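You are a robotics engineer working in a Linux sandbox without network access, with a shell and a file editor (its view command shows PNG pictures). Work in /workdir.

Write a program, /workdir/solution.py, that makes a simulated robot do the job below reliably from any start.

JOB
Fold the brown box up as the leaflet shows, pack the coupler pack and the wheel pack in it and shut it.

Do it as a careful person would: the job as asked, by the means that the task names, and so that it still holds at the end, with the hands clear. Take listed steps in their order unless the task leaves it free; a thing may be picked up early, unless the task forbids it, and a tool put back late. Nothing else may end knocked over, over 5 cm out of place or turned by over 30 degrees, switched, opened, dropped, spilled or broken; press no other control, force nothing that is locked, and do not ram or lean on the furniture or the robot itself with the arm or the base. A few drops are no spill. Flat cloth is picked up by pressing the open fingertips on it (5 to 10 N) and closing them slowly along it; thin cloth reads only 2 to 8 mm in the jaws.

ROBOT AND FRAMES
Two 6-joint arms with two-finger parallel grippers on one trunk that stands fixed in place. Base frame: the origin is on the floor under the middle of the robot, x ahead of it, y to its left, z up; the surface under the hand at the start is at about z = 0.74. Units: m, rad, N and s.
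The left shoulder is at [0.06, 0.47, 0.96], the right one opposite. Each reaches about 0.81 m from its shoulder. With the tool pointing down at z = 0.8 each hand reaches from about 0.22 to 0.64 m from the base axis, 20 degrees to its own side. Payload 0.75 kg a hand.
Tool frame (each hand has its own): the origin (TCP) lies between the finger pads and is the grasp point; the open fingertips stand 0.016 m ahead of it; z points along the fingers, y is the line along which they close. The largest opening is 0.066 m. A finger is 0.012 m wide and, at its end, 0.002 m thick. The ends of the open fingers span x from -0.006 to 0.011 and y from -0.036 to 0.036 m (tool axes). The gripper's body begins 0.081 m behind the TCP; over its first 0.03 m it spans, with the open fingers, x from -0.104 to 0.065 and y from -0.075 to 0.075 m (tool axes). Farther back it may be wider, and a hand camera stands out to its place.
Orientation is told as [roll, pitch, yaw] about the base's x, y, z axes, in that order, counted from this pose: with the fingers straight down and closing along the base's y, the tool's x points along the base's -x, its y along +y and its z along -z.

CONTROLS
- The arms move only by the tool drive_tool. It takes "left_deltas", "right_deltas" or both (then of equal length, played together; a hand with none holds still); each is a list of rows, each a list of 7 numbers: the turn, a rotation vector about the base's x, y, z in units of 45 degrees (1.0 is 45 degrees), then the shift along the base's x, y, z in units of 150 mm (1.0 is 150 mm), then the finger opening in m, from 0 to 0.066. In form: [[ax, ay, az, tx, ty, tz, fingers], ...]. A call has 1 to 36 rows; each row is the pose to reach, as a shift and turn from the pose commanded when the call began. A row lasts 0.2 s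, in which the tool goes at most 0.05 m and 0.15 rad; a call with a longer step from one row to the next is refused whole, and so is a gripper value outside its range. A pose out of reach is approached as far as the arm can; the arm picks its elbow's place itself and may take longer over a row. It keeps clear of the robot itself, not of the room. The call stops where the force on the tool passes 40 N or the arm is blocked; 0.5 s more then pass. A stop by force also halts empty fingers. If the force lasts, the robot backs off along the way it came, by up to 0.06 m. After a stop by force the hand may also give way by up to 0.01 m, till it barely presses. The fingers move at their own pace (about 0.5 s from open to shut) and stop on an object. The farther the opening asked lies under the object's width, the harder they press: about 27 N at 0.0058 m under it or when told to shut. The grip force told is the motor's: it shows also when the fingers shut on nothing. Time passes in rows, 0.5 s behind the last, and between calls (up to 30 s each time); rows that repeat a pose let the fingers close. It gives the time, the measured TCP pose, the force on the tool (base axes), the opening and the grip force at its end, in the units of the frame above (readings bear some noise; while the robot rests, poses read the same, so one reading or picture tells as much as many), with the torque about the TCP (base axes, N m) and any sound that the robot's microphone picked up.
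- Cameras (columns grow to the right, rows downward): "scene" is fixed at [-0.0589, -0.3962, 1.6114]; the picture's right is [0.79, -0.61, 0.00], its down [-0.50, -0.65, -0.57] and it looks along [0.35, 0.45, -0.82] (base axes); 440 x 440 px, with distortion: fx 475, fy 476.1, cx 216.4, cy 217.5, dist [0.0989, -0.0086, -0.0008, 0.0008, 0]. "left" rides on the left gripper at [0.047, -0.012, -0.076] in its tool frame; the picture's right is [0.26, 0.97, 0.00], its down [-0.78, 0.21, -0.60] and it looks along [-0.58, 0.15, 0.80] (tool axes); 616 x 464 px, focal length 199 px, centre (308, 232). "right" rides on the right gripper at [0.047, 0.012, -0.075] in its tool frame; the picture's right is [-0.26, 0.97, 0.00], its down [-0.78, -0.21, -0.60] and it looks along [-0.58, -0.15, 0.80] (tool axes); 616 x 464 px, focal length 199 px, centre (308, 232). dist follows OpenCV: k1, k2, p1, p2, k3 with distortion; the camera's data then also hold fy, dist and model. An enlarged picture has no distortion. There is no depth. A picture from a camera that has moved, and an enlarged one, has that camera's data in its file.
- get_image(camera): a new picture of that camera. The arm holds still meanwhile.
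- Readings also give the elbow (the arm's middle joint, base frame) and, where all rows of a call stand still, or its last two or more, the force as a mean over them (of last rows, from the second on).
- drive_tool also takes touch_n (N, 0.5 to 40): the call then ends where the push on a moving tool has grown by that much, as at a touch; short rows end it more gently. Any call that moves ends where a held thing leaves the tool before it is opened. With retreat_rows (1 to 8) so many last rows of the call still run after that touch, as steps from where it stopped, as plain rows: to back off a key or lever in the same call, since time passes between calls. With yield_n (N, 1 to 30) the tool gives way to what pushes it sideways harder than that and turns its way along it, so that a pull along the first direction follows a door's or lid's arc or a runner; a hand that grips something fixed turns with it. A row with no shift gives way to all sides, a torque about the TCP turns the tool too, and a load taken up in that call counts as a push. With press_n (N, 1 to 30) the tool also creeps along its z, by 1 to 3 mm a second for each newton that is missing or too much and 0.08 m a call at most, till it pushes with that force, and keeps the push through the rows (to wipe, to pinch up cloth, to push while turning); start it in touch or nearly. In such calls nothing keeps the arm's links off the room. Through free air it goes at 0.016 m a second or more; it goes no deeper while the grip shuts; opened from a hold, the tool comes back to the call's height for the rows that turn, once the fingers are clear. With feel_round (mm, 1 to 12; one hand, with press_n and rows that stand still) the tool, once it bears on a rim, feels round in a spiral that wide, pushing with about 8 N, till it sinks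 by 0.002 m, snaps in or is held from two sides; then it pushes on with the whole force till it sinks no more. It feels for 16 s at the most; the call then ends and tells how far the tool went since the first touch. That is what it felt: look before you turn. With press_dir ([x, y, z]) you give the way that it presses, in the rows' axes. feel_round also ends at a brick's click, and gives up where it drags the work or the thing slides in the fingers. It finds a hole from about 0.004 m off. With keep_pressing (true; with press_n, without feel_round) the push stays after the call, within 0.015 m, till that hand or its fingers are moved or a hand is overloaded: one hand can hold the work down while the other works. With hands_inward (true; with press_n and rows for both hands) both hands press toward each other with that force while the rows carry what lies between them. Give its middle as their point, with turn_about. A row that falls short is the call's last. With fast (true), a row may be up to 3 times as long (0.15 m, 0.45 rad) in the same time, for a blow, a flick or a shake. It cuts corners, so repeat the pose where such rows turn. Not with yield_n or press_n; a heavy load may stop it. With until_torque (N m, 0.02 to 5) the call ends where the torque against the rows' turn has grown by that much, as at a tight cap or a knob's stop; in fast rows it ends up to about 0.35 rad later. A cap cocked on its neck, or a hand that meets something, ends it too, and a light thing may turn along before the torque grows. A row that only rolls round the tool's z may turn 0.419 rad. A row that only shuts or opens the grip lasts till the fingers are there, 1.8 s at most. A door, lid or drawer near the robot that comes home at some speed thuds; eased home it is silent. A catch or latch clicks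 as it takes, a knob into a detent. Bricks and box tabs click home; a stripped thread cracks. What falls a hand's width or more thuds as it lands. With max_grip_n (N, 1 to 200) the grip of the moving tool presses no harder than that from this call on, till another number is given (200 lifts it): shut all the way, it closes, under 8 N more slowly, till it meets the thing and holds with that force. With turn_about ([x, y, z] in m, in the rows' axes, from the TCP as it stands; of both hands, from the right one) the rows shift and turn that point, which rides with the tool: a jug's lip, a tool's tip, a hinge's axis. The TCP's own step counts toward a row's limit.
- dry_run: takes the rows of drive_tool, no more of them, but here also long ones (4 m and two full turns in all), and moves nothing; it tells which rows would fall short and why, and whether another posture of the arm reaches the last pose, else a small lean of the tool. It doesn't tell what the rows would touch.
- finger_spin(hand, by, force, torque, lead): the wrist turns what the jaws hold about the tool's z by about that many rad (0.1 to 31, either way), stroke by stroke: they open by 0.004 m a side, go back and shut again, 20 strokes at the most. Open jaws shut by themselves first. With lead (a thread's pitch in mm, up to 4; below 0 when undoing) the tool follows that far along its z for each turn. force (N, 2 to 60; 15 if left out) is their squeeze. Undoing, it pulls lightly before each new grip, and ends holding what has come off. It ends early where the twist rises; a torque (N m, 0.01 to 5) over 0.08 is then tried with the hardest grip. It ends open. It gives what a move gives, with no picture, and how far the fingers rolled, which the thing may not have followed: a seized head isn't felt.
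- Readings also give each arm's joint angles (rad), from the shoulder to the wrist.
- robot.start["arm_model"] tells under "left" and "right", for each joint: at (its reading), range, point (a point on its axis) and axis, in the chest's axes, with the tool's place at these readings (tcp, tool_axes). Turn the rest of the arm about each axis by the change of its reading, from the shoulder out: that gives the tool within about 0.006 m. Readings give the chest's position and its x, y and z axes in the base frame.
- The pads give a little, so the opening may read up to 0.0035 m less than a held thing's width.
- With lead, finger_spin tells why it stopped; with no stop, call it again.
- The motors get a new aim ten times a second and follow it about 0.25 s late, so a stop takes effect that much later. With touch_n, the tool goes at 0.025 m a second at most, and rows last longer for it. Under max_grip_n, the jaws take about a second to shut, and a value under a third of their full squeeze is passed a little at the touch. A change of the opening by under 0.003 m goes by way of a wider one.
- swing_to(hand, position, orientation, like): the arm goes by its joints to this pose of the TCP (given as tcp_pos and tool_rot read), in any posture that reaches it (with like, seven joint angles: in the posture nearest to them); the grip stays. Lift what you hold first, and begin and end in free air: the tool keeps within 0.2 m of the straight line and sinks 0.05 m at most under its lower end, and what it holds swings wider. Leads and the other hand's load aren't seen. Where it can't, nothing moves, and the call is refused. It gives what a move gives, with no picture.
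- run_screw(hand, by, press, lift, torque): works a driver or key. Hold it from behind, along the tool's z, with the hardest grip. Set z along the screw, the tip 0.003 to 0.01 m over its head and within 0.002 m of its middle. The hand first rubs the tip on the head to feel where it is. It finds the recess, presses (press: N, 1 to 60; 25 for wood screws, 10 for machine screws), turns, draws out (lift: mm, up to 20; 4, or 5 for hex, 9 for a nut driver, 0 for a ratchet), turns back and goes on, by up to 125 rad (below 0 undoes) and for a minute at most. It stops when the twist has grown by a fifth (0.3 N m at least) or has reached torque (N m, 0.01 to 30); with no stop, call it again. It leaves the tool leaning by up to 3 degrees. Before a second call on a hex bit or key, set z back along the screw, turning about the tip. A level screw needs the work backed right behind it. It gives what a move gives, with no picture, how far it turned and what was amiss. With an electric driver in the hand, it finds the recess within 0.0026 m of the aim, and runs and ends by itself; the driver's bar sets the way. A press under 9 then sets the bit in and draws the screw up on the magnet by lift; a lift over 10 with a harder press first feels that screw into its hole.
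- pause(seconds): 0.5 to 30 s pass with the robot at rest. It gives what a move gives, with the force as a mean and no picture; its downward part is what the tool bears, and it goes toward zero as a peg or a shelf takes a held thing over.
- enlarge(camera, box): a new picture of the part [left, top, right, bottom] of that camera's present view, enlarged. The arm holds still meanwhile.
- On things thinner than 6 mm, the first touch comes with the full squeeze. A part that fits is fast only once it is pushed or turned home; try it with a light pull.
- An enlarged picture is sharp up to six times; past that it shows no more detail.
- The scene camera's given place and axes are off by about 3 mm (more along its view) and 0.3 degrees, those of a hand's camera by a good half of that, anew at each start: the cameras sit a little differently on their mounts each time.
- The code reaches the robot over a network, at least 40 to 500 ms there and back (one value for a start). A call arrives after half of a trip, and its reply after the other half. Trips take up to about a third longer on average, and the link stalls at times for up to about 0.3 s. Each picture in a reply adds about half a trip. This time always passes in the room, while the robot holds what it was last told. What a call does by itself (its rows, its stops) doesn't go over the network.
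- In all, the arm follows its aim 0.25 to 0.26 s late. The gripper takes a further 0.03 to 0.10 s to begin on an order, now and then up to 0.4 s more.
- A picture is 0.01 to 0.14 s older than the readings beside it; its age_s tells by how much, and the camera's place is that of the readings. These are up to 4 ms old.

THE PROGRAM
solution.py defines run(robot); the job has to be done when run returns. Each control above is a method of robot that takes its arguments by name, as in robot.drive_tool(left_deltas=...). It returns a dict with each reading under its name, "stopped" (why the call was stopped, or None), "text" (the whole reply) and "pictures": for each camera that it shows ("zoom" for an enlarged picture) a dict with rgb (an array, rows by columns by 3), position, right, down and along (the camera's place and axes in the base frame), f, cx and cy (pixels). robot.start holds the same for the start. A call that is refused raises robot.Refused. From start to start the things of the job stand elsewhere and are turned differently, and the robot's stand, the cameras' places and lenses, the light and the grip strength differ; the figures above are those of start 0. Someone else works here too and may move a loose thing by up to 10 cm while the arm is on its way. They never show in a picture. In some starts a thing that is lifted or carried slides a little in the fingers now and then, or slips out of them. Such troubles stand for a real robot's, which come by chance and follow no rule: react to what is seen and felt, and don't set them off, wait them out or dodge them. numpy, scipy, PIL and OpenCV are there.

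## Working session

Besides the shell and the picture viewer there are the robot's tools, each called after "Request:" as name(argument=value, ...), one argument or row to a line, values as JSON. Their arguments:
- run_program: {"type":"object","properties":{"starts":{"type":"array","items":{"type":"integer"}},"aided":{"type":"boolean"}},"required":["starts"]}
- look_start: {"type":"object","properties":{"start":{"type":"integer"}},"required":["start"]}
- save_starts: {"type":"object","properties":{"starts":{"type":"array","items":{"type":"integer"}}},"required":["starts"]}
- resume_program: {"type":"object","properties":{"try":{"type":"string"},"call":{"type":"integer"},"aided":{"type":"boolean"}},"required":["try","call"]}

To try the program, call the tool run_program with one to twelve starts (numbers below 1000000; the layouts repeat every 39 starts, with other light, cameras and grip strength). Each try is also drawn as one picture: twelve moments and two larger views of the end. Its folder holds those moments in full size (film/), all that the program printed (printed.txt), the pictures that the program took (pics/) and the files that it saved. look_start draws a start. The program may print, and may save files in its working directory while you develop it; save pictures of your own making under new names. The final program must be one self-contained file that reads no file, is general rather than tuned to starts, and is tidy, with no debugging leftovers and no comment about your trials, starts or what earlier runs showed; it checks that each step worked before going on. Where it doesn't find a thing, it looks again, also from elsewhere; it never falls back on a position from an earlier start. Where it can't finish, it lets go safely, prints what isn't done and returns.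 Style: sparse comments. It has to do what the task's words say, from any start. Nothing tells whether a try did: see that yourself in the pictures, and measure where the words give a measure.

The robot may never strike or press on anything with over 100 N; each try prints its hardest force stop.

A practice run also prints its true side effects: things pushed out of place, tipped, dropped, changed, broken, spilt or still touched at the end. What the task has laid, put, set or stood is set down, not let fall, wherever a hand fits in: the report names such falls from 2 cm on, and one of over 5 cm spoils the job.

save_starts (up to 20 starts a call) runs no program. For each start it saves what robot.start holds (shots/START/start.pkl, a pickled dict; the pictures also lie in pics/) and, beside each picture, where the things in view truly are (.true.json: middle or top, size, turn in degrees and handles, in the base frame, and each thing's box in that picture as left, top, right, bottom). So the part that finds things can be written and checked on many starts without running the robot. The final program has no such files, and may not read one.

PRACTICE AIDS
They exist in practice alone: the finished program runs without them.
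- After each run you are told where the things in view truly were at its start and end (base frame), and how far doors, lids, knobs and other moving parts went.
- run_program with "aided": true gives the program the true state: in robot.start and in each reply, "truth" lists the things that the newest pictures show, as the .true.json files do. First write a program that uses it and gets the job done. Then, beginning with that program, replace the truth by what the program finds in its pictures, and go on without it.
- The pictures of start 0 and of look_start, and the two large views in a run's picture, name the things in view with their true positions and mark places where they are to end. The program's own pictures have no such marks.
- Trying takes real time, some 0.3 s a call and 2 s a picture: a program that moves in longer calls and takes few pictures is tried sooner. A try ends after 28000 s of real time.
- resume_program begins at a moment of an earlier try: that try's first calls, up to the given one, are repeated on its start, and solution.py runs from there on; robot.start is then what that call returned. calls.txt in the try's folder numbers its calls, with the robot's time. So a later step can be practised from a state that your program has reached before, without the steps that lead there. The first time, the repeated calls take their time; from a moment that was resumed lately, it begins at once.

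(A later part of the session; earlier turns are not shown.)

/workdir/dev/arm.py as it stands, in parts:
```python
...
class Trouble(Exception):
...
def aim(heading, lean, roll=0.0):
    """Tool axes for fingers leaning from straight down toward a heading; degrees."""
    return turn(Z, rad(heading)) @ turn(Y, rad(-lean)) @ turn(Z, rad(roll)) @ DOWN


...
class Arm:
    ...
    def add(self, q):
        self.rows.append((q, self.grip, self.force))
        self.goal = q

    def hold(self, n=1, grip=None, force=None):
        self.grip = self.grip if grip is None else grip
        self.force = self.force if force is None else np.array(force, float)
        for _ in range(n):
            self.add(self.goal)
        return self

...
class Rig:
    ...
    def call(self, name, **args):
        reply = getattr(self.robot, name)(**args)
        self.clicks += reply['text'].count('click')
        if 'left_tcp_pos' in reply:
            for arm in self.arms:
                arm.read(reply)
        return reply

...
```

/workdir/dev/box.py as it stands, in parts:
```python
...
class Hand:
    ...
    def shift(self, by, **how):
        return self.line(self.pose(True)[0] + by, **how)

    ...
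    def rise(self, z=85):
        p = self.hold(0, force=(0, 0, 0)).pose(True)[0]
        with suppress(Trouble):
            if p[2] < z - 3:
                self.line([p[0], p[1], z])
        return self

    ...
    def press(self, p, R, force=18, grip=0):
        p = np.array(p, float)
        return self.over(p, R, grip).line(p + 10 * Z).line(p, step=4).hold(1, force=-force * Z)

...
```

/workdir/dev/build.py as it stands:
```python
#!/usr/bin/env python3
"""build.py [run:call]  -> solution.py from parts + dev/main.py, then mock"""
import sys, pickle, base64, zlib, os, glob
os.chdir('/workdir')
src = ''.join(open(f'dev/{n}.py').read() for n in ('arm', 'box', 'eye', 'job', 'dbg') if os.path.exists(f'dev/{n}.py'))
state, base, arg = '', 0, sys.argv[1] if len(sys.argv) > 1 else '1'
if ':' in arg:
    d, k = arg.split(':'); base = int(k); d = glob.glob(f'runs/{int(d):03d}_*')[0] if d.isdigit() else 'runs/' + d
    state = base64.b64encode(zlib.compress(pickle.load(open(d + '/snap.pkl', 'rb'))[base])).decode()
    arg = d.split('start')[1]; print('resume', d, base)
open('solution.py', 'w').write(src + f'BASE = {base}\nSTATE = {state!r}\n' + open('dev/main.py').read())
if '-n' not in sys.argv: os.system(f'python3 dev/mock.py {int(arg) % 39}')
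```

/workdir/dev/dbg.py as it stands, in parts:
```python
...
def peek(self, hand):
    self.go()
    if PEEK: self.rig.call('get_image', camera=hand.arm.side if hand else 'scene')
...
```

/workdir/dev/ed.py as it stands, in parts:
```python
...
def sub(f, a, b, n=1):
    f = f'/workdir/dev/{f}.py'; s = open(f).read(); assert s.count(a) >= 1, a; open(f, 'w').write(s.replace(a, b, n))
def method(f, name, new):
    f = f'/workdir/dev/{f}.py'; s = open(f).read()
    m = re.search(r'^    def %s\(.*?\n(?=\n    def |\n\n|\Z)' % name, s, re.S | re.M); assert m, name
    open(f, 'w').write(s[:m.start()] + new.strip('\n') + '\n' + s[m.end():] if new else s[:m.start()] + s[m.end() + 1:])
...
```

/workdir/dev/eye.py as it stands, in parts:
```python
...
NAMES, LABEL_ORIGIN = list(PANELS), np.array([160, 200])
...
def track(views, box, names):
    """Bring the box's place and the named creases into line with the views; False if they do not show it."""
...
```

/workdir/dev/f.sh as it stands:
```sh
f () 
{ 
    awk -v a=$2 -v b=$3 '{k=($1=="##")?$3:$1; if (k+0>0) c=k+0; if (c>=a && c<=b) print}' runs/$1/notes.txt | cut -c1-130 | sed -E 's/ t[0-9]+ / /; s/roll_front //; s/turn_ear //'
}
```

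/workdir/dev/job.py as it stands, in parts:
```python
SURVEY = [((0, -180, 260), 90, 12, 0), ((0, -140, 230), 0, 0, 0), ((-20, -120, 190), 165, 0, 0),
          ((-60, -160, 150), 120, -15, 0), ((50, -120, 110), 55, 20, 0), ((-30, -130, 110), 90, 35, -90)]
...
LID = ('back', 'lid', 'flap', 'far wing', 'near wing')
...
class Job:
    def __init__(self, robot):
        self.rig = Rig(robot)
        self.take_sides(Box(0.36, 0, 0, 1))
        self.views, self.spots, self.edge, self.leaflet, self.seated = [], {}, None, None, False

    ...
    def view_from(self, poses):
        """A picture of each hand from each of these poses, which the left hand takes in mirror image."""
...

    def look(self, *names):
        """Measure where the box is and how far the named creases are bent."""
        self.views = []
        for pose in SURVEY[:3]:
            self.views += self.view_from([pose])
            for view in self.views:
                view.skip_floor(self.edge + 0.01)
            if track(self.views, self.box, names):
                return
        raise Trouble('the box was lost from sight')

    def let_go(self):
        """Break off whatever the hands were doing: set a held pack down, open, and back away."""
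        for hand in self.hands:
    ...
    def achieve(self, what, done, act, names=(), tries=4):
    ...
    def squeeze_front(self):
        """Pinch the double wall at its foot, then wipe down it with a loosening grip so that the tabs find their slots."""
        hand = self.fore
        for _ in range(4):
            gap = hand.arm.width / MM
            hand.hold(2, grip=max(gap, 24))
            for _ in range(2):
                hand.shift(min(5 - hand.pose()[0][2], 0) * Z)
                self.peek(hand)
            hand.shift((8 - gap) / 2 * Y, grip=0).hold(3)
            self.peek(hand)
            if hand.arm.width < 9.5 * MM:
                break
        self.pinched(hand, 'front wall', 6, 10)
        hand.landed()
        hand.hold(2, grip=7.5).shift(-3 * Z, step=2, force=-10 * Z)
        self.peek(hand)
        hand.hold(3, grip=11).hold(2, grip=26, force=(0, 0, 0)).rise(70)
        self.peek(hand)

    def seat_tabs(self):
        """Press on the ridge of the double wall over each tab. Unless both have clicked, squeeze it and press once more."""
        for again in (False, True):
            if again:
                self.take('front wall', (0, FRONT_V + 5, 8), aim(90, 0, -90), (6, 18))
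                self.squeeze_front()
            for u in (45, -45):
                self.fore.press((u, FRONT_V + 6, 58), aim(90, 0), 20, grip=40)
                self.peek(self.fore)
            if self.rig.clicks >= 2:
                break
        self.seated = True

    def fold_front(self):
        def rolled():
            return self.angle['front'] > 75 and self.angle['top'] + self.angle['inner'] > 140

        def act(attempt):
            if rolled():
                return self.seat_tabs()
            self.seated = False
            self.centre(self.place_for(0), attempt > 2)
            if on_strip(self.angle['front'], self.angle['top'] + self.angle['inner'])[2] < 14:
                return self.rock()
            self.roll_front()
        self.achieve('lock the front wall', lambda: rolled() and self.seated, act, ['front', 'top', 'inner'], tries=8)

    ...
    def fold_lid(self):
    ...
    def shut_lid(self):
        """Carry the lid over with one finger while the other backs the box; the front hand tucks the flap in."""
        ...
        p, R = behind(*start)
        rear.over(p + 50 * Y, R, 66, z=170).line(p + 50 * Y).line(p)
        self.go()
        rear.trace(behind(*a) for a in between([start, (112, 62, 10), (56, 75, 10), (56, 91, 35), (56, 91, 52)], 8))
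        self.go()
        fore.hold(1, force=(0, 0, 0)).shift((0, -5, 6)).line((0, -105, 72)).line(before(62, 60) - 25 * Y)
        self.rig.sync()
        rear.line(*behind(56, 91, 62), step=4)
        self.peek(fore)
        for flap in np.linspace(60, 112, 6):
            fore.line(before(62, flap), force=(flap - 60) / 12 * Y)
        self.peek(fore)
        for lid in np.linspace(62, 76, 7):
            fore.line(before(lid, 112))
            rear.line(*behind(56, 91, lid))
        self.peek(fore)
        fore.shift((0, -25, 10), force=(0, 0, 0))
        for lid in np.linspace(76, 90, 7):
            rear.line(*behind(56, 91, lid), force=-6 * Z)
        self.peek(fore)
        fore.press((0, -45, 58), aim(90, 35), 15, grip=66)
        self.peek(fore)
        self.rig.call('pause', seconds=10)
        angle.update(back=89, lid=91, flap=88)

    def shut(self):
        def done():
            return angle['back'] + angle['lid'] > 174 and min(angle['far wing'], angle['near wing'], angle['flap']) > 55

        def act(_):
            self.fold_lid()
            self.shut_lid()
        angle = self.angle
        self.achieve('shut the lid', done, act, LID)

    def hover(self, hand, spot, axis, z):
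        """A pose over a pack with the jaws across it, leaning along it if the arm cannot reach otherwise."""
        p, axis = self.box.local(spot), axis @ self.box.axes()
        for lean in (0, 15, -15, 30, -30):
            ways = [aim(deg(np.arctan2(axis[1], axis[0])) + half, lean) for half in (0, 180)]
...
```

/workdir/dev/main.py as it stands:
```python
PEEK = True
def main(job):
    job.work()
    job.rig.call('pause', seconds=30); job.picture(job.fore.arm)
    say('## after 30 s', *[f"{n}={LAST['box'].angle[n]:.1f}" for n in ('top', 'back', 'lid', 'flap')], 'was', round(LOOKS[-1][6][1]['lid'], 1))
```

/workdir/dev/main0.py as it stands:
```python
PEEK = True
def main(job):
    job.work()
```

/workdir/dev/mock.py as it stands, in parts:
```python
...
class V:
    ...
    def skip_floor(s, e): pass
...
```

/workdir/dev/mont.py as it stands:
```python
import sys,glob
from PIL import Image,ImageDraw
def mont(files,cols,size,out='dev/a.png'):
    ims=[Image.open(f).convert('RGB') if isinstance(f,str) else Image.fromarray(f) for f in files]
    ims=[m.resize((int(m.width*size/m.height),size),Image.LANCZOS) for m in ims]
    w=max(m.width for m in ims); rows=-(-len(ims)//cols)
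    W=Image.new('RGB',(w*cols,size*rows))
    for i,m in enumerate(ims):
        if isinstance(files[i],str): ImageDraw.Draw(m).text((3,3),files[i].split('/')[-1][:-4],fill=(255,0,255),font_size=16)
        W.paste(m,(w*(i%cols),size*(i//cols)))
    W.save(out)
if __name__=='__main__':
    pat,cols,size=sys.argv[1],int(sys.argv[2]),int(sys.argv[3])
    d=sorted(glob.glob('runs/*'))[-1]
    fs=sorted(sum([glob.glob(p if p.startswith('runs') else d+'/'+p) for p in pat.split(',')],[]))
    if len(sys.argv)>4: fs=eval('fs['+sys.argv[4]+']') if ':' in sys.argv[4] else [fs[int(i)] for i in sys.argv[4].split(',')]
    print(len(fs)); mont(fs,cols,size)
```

```bash
cd /workdir && cat dev/lg.py dev/ed.py dev/mockall.sh; ls runs/057_start402/pics | tail -30 | tr '\n' ' '; cat dev/mock.py
```

```text
import pickle, glob, sys, os
exec(''.join(open(f'/workdir/dev/{n}.py').read() for n in ('arm', 'box', 'eye', 'job', 'dbg') if os.path.exists(f'/workdir/dev/{n}.py')))
del print
def load(n=None):
    d = glob.glob(f'/workdir/runs/{n:03d}_*')[0] if isinstance(n, int) else '/workdir/runs/' + n if n else sorted(glob.glob('/workdir/runs/*'))[-1]
    return pickle.load(open(d + '/log.pkl', 'rb'))
def arm_at(e, side):
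    a = Arm.__new__(Arm); vars(a).update(e[3][side]); return a

import json
from mont import mont
def shot(k):
    st = pickle.load(open(f'/workdir/shots/{k}/start.pkl', 'rb'))
    return st, {t['name']: t for f in glob.glob(f'/workdir/shots/{k}/pics/*.true.json') for t in json.load(open(f))['things']}
def draw(view, box, k=1, crop=False):
    im = cv2.resize(view.rgb, None, fx=k, fy=k, interpolation=cv2.INTER_CUBIC)
    def dots(P, c):
        for p in view.project(P): cv2.circle(im, tuple(np.int32(((p + .5) * k - .5) * 16)), 16, c, -1, cv2.LINE_AA, 4)
    _, P0, _, free = outline(view, box); dots(P0[~free], (0, 255, 255)); dots(P0[free], (128, 128, 255))
    _, P, _, g = gaps(view, box, 0.003); ok = abs(g) < 0.0025; dots(P[ok], (0, 0, 255)); dots(P[~ok], (255, 0, 0))
    if crop:
        p = view.project(P0) * k; a, b = np.int32(np.maximum(p.min(0) - 10, 0)), np.int32(p.max(0) + 10); im = im[a[1]:b[1], a[0]:b[0]]
    return im
def views_at(run, call, n=None):
    """Views of the look that ended at this call, with the box before and after and the true one."""
    from PIL import Image
    d = '/workdir/runs/' + run; L = load(run); fs = sorted(glob.glob(d + '/pics/*.png'), key=lambda f: int(os.path.basename(f).split('_')[0]))
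    fs = [f for f in fs if not os.path.basename(f).startswith('000')]
    ks = [k for k, e in enumerate(L) if e[2]['pictures']]
    look = [l for l in pickle.load(open(d + '/looks.pkl', 'rb')) if l[0] == call]
    out = []
    for k in [k for k in ks if k < call][-(n or look[0][1]):]:
        (c, p), = L[k][2]['pictures'].items()
        out.append(View(dict(p, rgb=np.array(Image.open(fs[ks.index(k)]).convert('RGB'))), arm_at(L[k], c) if c in SIDES else None))
    def mk(s):
        if not s: return None
        b = Box(*s[0], look[0][5]); b.angle.update(s[1]); return b
    return (out, look[0][2], *[mk(look[0][i]) for i in (3, 4, 6)]) if look else out
import re
def sub(f, a, b, n=1):
    f = f'/workdir/dev/{f}.py'; s = open(f).read(); assert s.count(a) >= 1, a; open(f, 'w').write(s.replace(a, b, n))
def method(f, name, new):
    f = f'/workdir/dev/{f}.py'; s = open(f).read()
    m = re.search(r'^    def %s\(.*?\n(?=\n    def |\n\n|\Z)' % name, s, re.S | re.M); assert m, name
    open(f, 'w').write(s[:m.start()] + new.strip('\n') + '\n' + s[m.end():] if new else s[:m.start()] + s[m.end() + 1:])
def function(f, name, new):
    f = f'/workdir/dev/{f}.py'; s = open(f).read()
    m = re.search(r'^def %s\(.*?\n(?=\n\n|\Z)' % name, s, re.S | re.M); assert m, name
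    open(f, 'w').write(s[:m.start()] + new.strip('\n') + '\n' + s[m.end():] if new else s[:m.start()] + s[m.end() + 2:])
cd /workdir; seq 0 38 | xargs -P2 -I{} sh -c 'python3 dev/mock.py {} | sed "s/^/{} /"' > /tmp/mockall.txt
python3 - <<'P'
import re, collections
d = collections.defaultdict(list)
for l in open('/tmp/mockall.txt'):
    w = l.split()
    if '!!' in l or 'Error' in l: print(l.strip()[:200])
    else:
        for k, v in re.findall(r' (\w+) (-?\d+)@', l): d[w[1], k].append((int(v), int(w[0])))
for k, v in d.items(): print(*k, len(v), sorted(v)[:4])
P
297_right.json 297_right.png 300_right.json 300_right.png 303_left.json 303_left.png 304_right.json 304_right.png 310_left.json 310_left.png 311_right.json 311_right.png 318_left.json 318_left.png 319_right.json 319_right.png 325_left.json 325_left.png 326_right.json 326_right.png 333_left.json 333_left.png 334_right.json 334_right.png 338_left.json 338_left.png 339_right.json 339_right.png 342_right.json 342_right.png import sys, pickle, os, json, glob, numpy as np
from scipy.spatial import cKDTree
S = {}; exec(compile(open('/workdir/solution.py').read(), '/workdir/solution.py', 'exec'), S)
src = sys.argv[1] if len(sys.argv) > 1 else '1'
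start = pickle.load(open(f'/workdir/shots/{src}/start.pkl', 'rb'))
start['truth'] = sum([json.load(open(f))['things'] for f in glob.glob(f'/workdir/shots/{src}/pics/*.true.json')], [])
os.makedirs('/tmp/mock' + src, exist_ok=True); os.chdir('/tmp/mock' + src)
def blk(x0, x1, y, d0, d1):
    return np.array(np.meshgrid(*[np.linspace(a, b, int(abs(b - a) / 11) + 2) for a, b in ((x0, x1), (-y, y), (-d0, -d1))])).reshape(3, -1).T
BODY = np.vstack([blk(-30, 22, 75, 92, 120), blk(-117, -70, 21, 108, 152), blk(-70, -30, 20, 130, 150), blk(38, 62, 25, 86, 108), blk(-38, 22, 22, 120, 160), blk(-35, 35, 35, 160, 235)])
def cloud(a, q, w):
    p, R = a.pose(q); f = [(x * (4 + 0.39 * min(d, 62)), s * (w * 500 + t * (2 + 0.37 * min(d, 62))), -d) for d in range(15, 91, 12) for x in (-1, 0, 1) for s in (-1, 1) for t in (0.15, 1)]
    P = S['chain'](a.side, q)[2]
    return p + np.vstack([f, BODY]) * 1e-3 @ R.T, np.linspace(P[4], P[2], 14)
WORST = {}
def check(rig):
    n = max(len(a.rows) for a in rig.arms)
    seq = [([r[:2] for r in a.rows] + [(a.goal, a.grip)] * n)[:n] for a in rig.arms]
    who = [f.name for f in S['traceback'].extract_stack() if f.filename.endswith('solution.py') and f.name not in ('run', 'go', 'main', 'peek', 'look', 'work', 'achieve', 'act', 'pinched', 'picture')]
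    ln = [f.lineno for f in S['traceback'].extract_stack() if f.filename.endswith('solution.py') and f.name not in ('run', 'go', 'peek', 'true_look', 'look')][-1]
    w = {}
    for i in range(n):
        (A, fa), (B, fb) = [cloud(a, *s[i]) for a, s in zip(rig.arms, seq)]
        ta, tb = cKDTree(A), cKDTree(B); P = np.vstack([A, B])
        v = dict(hands=min(ta.query(B)[0].min(), ta.query(fb)[0].min() - 0.035, tb.query(fa)[0].min() - 0.035) - 0.02,
                 table=P[:, 2].min() - 0.742, platform=np.maximum(P[:, 0] - 0.193, P[:, 2] - 0.88).min(),
                 leaf=(np.interp(P[:, 1], LEAF[:, 1], LEAF[:, 0]) - 0.01 - (P[:, 0] - 0.36 * (P[:, 2] - 0.74)))[(P[:, 2] < 1.02) & (abs(P[:, 1] - LEAF[:, 1].mean()) < 0.22)].min(initial=1),
                 stretch=min(0.598 - np.linalg.norm(f[0] - S['shoulder'](a.side)) for f, a in zip((fa, fb), rig.arms)),
                 sing=(min(abs(s[i][0][4]) for s in seq) - 0.17) / 10)
        for k, x in v.items():
            if x < w.get(k, (0,))[0]: w[k] = (x, i)
    if w: WORST[f"{'/'.join(who)}:{ln} " + ' '.join(f'{k} {x * 1000:.0f}@{i}/{n}' for k, (x, i) in w.items())] = 1
go = S['Rig'].go
def go2(self): check(self); return go(self)
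S['Rig'].go = go2
class Mock:
    Refused = RuntimeError
    mock = True
    def __init__(s): s.start = start; s.t = 0
    def reply(s):
        r = dict(start); r.update(pictures={}, text='', stopped=None, clock=round(s.t, 1))
        for a in S['JOB'][0].rig.arms:
            m = -S['SIGN'][a.side]
            r[a.side + '_joint angles'] = np.insert(a.goal * [m, 1, 1, m, 1, m], 2, 0); r[a.side + '_width'] = max(a.grip, 0.002)
        return r
    def drive_tool(s, **a):
        s.t += 0.2 * len(a.get('left_deltas', a.get('right_deltas'))) + 0.7
        return s.reply()
    def pause(s, seconds): s.t += seconds; return s.reply()
    def get_image(s, camera, **a): return dict(pictures={camera: start['pictures'].get(camera)}, text='', truth=[])
    enlarge = get_image
m = Mock()
T = {t['name']: t for t in start['truth']}
LEAF = pickle.load(open('/workdir/dev/leaf.pkl', 'rb'))[int(src)]
class V:
    def __init__(s, p, arm=None): s.arm = arm
    def skip_floor(s, e): pass
def find_pack(views, name, around=(0.4, 0), within=0.6):
    p = S['JOB'][0].spots.get(name, np.r_[T[name]['centre'][:2], 0.74])
    return p if np.linalg.norm(p[:2] - around[:2]) < within else None
def pinched(self, hand, name, *a):
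    self.go()
    if name == 'front wall': self.rig.clicks += 0.5
seat = S['Job'].seat_tabs
def seat2(self): seat(self); self.rig.clicks = 2
S['Job'].seat_tabs = seat2
S.update(View=V, find_blank=lambda s: S['true_box'](T), fit=lambda *a, **k: 0, agreement=lambda *a: 1, track=lambda *a: True, measure_mount=lambda v: 0,
         find_edge=lambda v: 0.29 if src == '16' else 0.2, find_leaflet=lambda v: LEAF, find_pack=find_pack,
         measure_pack=lambda v, n, p: (p, S['turn'](S['Z'], np.radians(T[n]['yaw']))[:, 0]))
S['Job'].pinched = pinched
S['run'](m)
t = open('notes.txt').read()
print('\n'.join(WORST))
print('\n'.join(dict.fromkeys(l for l in t.split('\n') if l.startswith('!!'))), f'mock {m.t:.0f} s')
```

View /workdir/runs/057_start403/film.png

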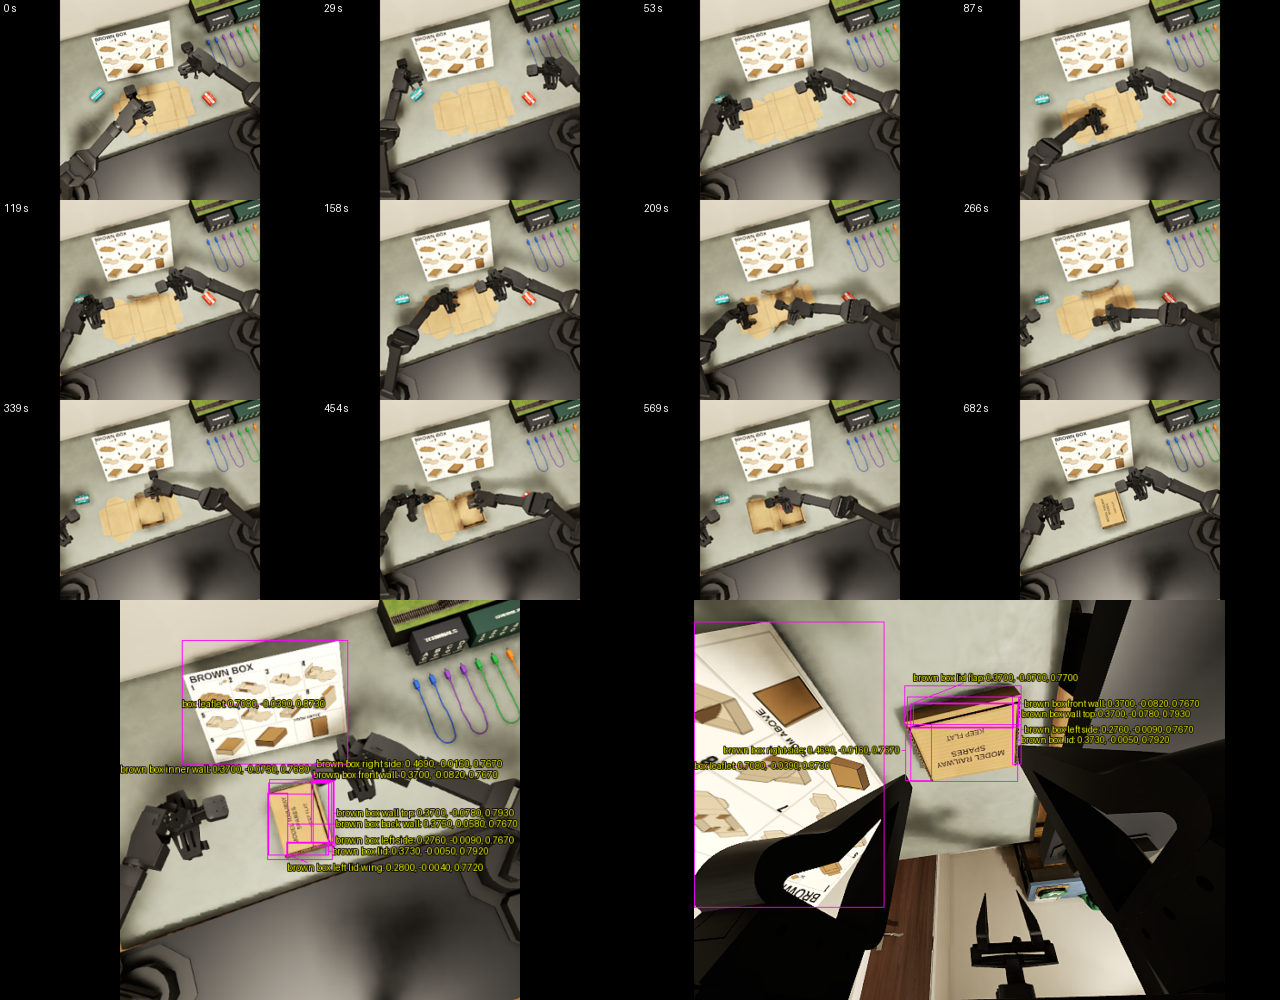

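```bash
cd /workdir && ls runs/00[1-4]*/pics/*zoom*.png | head -12; ls pics | head
```

```text
runs/003_start8/pics/001_zoom.png
runs/003_start8/pics/002_zoom.png
runs/003_start8/pics/003_zoom.png
```

View /workdir/runs/003_start8/pics/001_zoom.png

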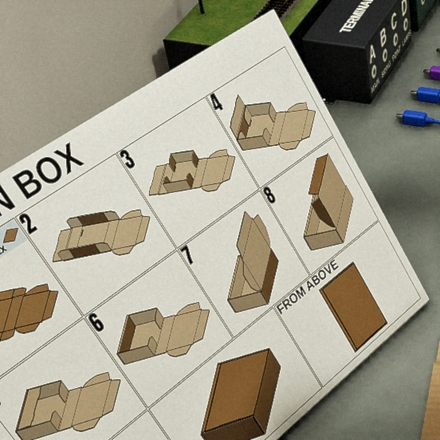

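```bash
cd /workdir && grep -l ' carry ' runs/*/notes.txt | wc -l; grep -E 'carry.*!!|pack' runs/*/notes.txt | cut -c1-220 | head -20; grep -h -o 'heard: .*' runs/*/notes.txt | sort | uniq -c | sort -rn | head
```

```text
29
runs/044_start1/notes.txt:== MARK packed 226
runs/054_start15/notes.txt:247 t641 carry r: e 25,-395,54 F 1,0,1 w0.0/21 BRANCH !! stopped in row 8 (right hand): the held thing left the tool; the commanded pose is now the measured one
runs/054_start15/notes.txt:!! While trying to pack the wheel pack: the wheel pack is not between the fingers.
runs/054_start15/notes.txt:!! While trying to pack the wheel pack: the wheel pack is not between the fingers.
runs/054_start29/notes.txt:!! While trying to pack the wheel pack: the wheel pack is not between the fingers.
     26 heard: click, click
```

```bash
cd /workdir && . dev/f.sh; f 054_start15 240 285 | cut -c1-140; cat runs/054_start15/printed.txt | head; sed -n 240,250p runs/054_start15/calls.txt | cut -c1-200
```

```text
## look 241 at 363 -14 -2.7 err 2.0 0.3 0.0 q0.90/2 back=30 flap=71(67)
242 locate l: e -1,1,-2 F 6,-2,1 w65.8/0 r: e 0,0,-1 F 10,2,-1 w66.1/0
  243 pic r 361 -14 -3.0 
244 carry r: e 0,-1,-0 F 2,0,4 w66.1/0
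  245 pic r 360 -14 -2.7 
246 carry r: e 1,-1,-0 F 1,0,8 w49.0/27
247 carry r: e 25,-395,54 F 1,0,1 w0.0/21 BRANCH !! stopped in row 8 (right hand): the held thing left the tool; the commande
248 carry l: e -3,2,-1 F 2,-1,-1 w65.8/0 r: e -2,-1,0 F 2,2,2 w0.0/22
!! While trying to pack the wheel pack: the wheel pack is not between the fingers.
249 let_go l: e 1,2,-0 F -4,1,-5 w65.8/0
250 let_go l: e 0,1,1 F -2,1,-4 w65.8/0 r: e -2,-0,2 F -1,-1,-4 w17.9/0
## look 253 at 362 -14 -2.7 err 1.8 0.2 0.0 q0.90/2
254 locate l: e -1,1,0 F 7,-2,1 w65.8/0 r: e -1,-2,-2 F 9,-0,-1 w65.5/0
  255 pic r 361 -14 -3.0 
256 carry r: e -1,-1,-2 F 1,1,4 w65.5/0
  257 pic r 360 -14 -2.7 
258 carry r: e -0,-1,-2 F -2,1,3 w0.0/18
!! While trying to pack the wheel pack: the wheel pack is not between the fingers.
259 let_go l: e -0,2,1 F -3,1,-6 w65.8/0
260 let_go l: e 0,2,2 F -4,1,-5 w65.8/0 r: e 1,-1,-2 F -1,0,-6 w17.9/0
## look 263 at 362 -14 -2.7 err 1.8 0.3 0.0 q0.90/2
264 locate l: e -1,2,-1 F 7,-2,1 w65.8/0 r: e -1,-1,-1 F 9,1,-0 w65.8/0
  265 pic r 361 -14 -3.0 
266 carry r: e -2,-0,-0 F -1,1,3 w65.8/0
  267 pic r 361 -14 -3.0 
268 carry r: e -1,-1,-0 F 7,1,11 w49.0/26
269 carry r: e 1,1,1 F 2,3,3 w49.0/26
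270 carry r: e 1,1,4 F -0,-2,11 w49.0/27
  271 pic r 361 -14 -2.7 
273 achieve r: e 0,-0,-1 F 8,3,3 w66.1/0
## look 276 at 362 -14 -2.7 err 1.9 0.5 0.0 q0.90/2
277 locate l: e 1,2,-2 F 7,-4,1 w65.8/0 r: e 0,1,-3 F 9,2,1 w66.1/0
  278 pic l 361 -14 -2.7 fs=92
279 carry l: e 0,1,-1 F 3,0,4 w65.8/0
  280 pic l 361 -14 -2.7 ns=88
281 carry l: e 0,1,-2 F 2,-0,6 w48.2/27
283 carry l: e -1,2,-2 F 0,-1,6 w48.2/27
  284 pic l 361 -14 -2.7 fs=90 ns=90
240 626.9 s get_image
241 627.1 s get_image
242 632.3 s drive_tool
243 632.4 s get_image
244 637.0 s drive_tool
245 637.1 s get_image
246 638.6 s drive_tool
247 640.7 s drive_tool
248 645.9 s drive_tool
249 648.4 s drive_tool
250 651.2 s drive_tool
```

```bash
cd /workdir/dev && cp job.py bak1/job_057.py && PYTHONPATH=. python3 - <<'P'
from ed import *
sub('job', """        hand.hold(3, grip=11).hold(2, grip=26, force=(0, 0, 0)).rise(70)
""", """        hand.hold(2, grip=12.5).hold(2, force=(0, 0, 0)).shift(4 * Z).hold(2, grip=26).rise(70)
""")
sub('job', """        self.peek(fore)
        fore.press((0, -45, 58), aim(90, 35), 15, grip=66)
        self.peek(fore)
        self.rig.call('pause', seconds=10)
        angle.update(back=89, lid=91, flap=88)
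""", """        self.peek(fore)
        angle.update(back=89, lid=91, flap=88)

    def press_lid(self):
        self.fore.press((0, -45, 58), aim(90, 35), 15, grip=66)
        self.peek(self.fore)
        self.rig.call('pause', seconds=10)
        if self.fore.pose()[0][2] > 56:
            raise Trouble('the lid does not go down')
        self.pressed.add('lid')
""")
method('job', 'shut', '''
    def shut(self):
        def done():
            return 'lid' in self.pressed and angle['back'] + angle['lid'] > 165 and min(angle[name] for name in LID) > 40

        def act(_):
            if angle['back'] + angle['lid'] < 90:
                self.fold_lid()
            if angle['back'] + angle['lid'] < 160:
                self.shut_lid()
            self.press_lid()
        angle = self.angle
        self.achieve('shut the lid', done, act, LID)
''')
sub('job', "self.leaflet, self.seated = [], {}, None, None, False", "self.leaflet, self.pressed = [], {}, None, None, set()")
sub('job', "        self.seated = True\n", "        self.pressed.add('tabs')\n")
sub('job', "            self.seated = False\n", "            self.pressed.discard('tabs')\n")
sub('job', "rolled() and self.seated", "rolled() and 'tabs' in self.pressed")
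method('job', 'look', '''
    def look(self, *names):
        """Measure where the box is and how far the named creases are bent; failing that, all of them."""
        for free in (names, NAMES[1:]):
            self.views = []
            for pose in SURVEY[:3]:
                self.views += self.view_from([pose])
                for view in self.views:
                    view.skip_floor(self.edge + 0.01)
                if track(self.views, self.box, free):
                    return
        raise Trouble('the box was lost from sight')
''')
P
cp main0.py main.py; cd ..; sed -i "s/def seat2(self): seat(self); self.rig.clicks = 2/def seat2(self): seat(self); self.rig.clicks = 2\npl = S['Job'].press_lid\ndef pl2(self):\n    try: pl(self)\n    except S['Trouble']: self.pressed.add('lid')\nS['Job'].press_lid = pl2/" dev/mock.py; python3 dev/build.py 16
```

```text
fold_side/raise_side:886 hands -6@13/15
fold_lid/raise_back:1085 hands -4@15/36
fold_lid/let_go_front:1056 hands -4@0/24
 mock 584 s
```

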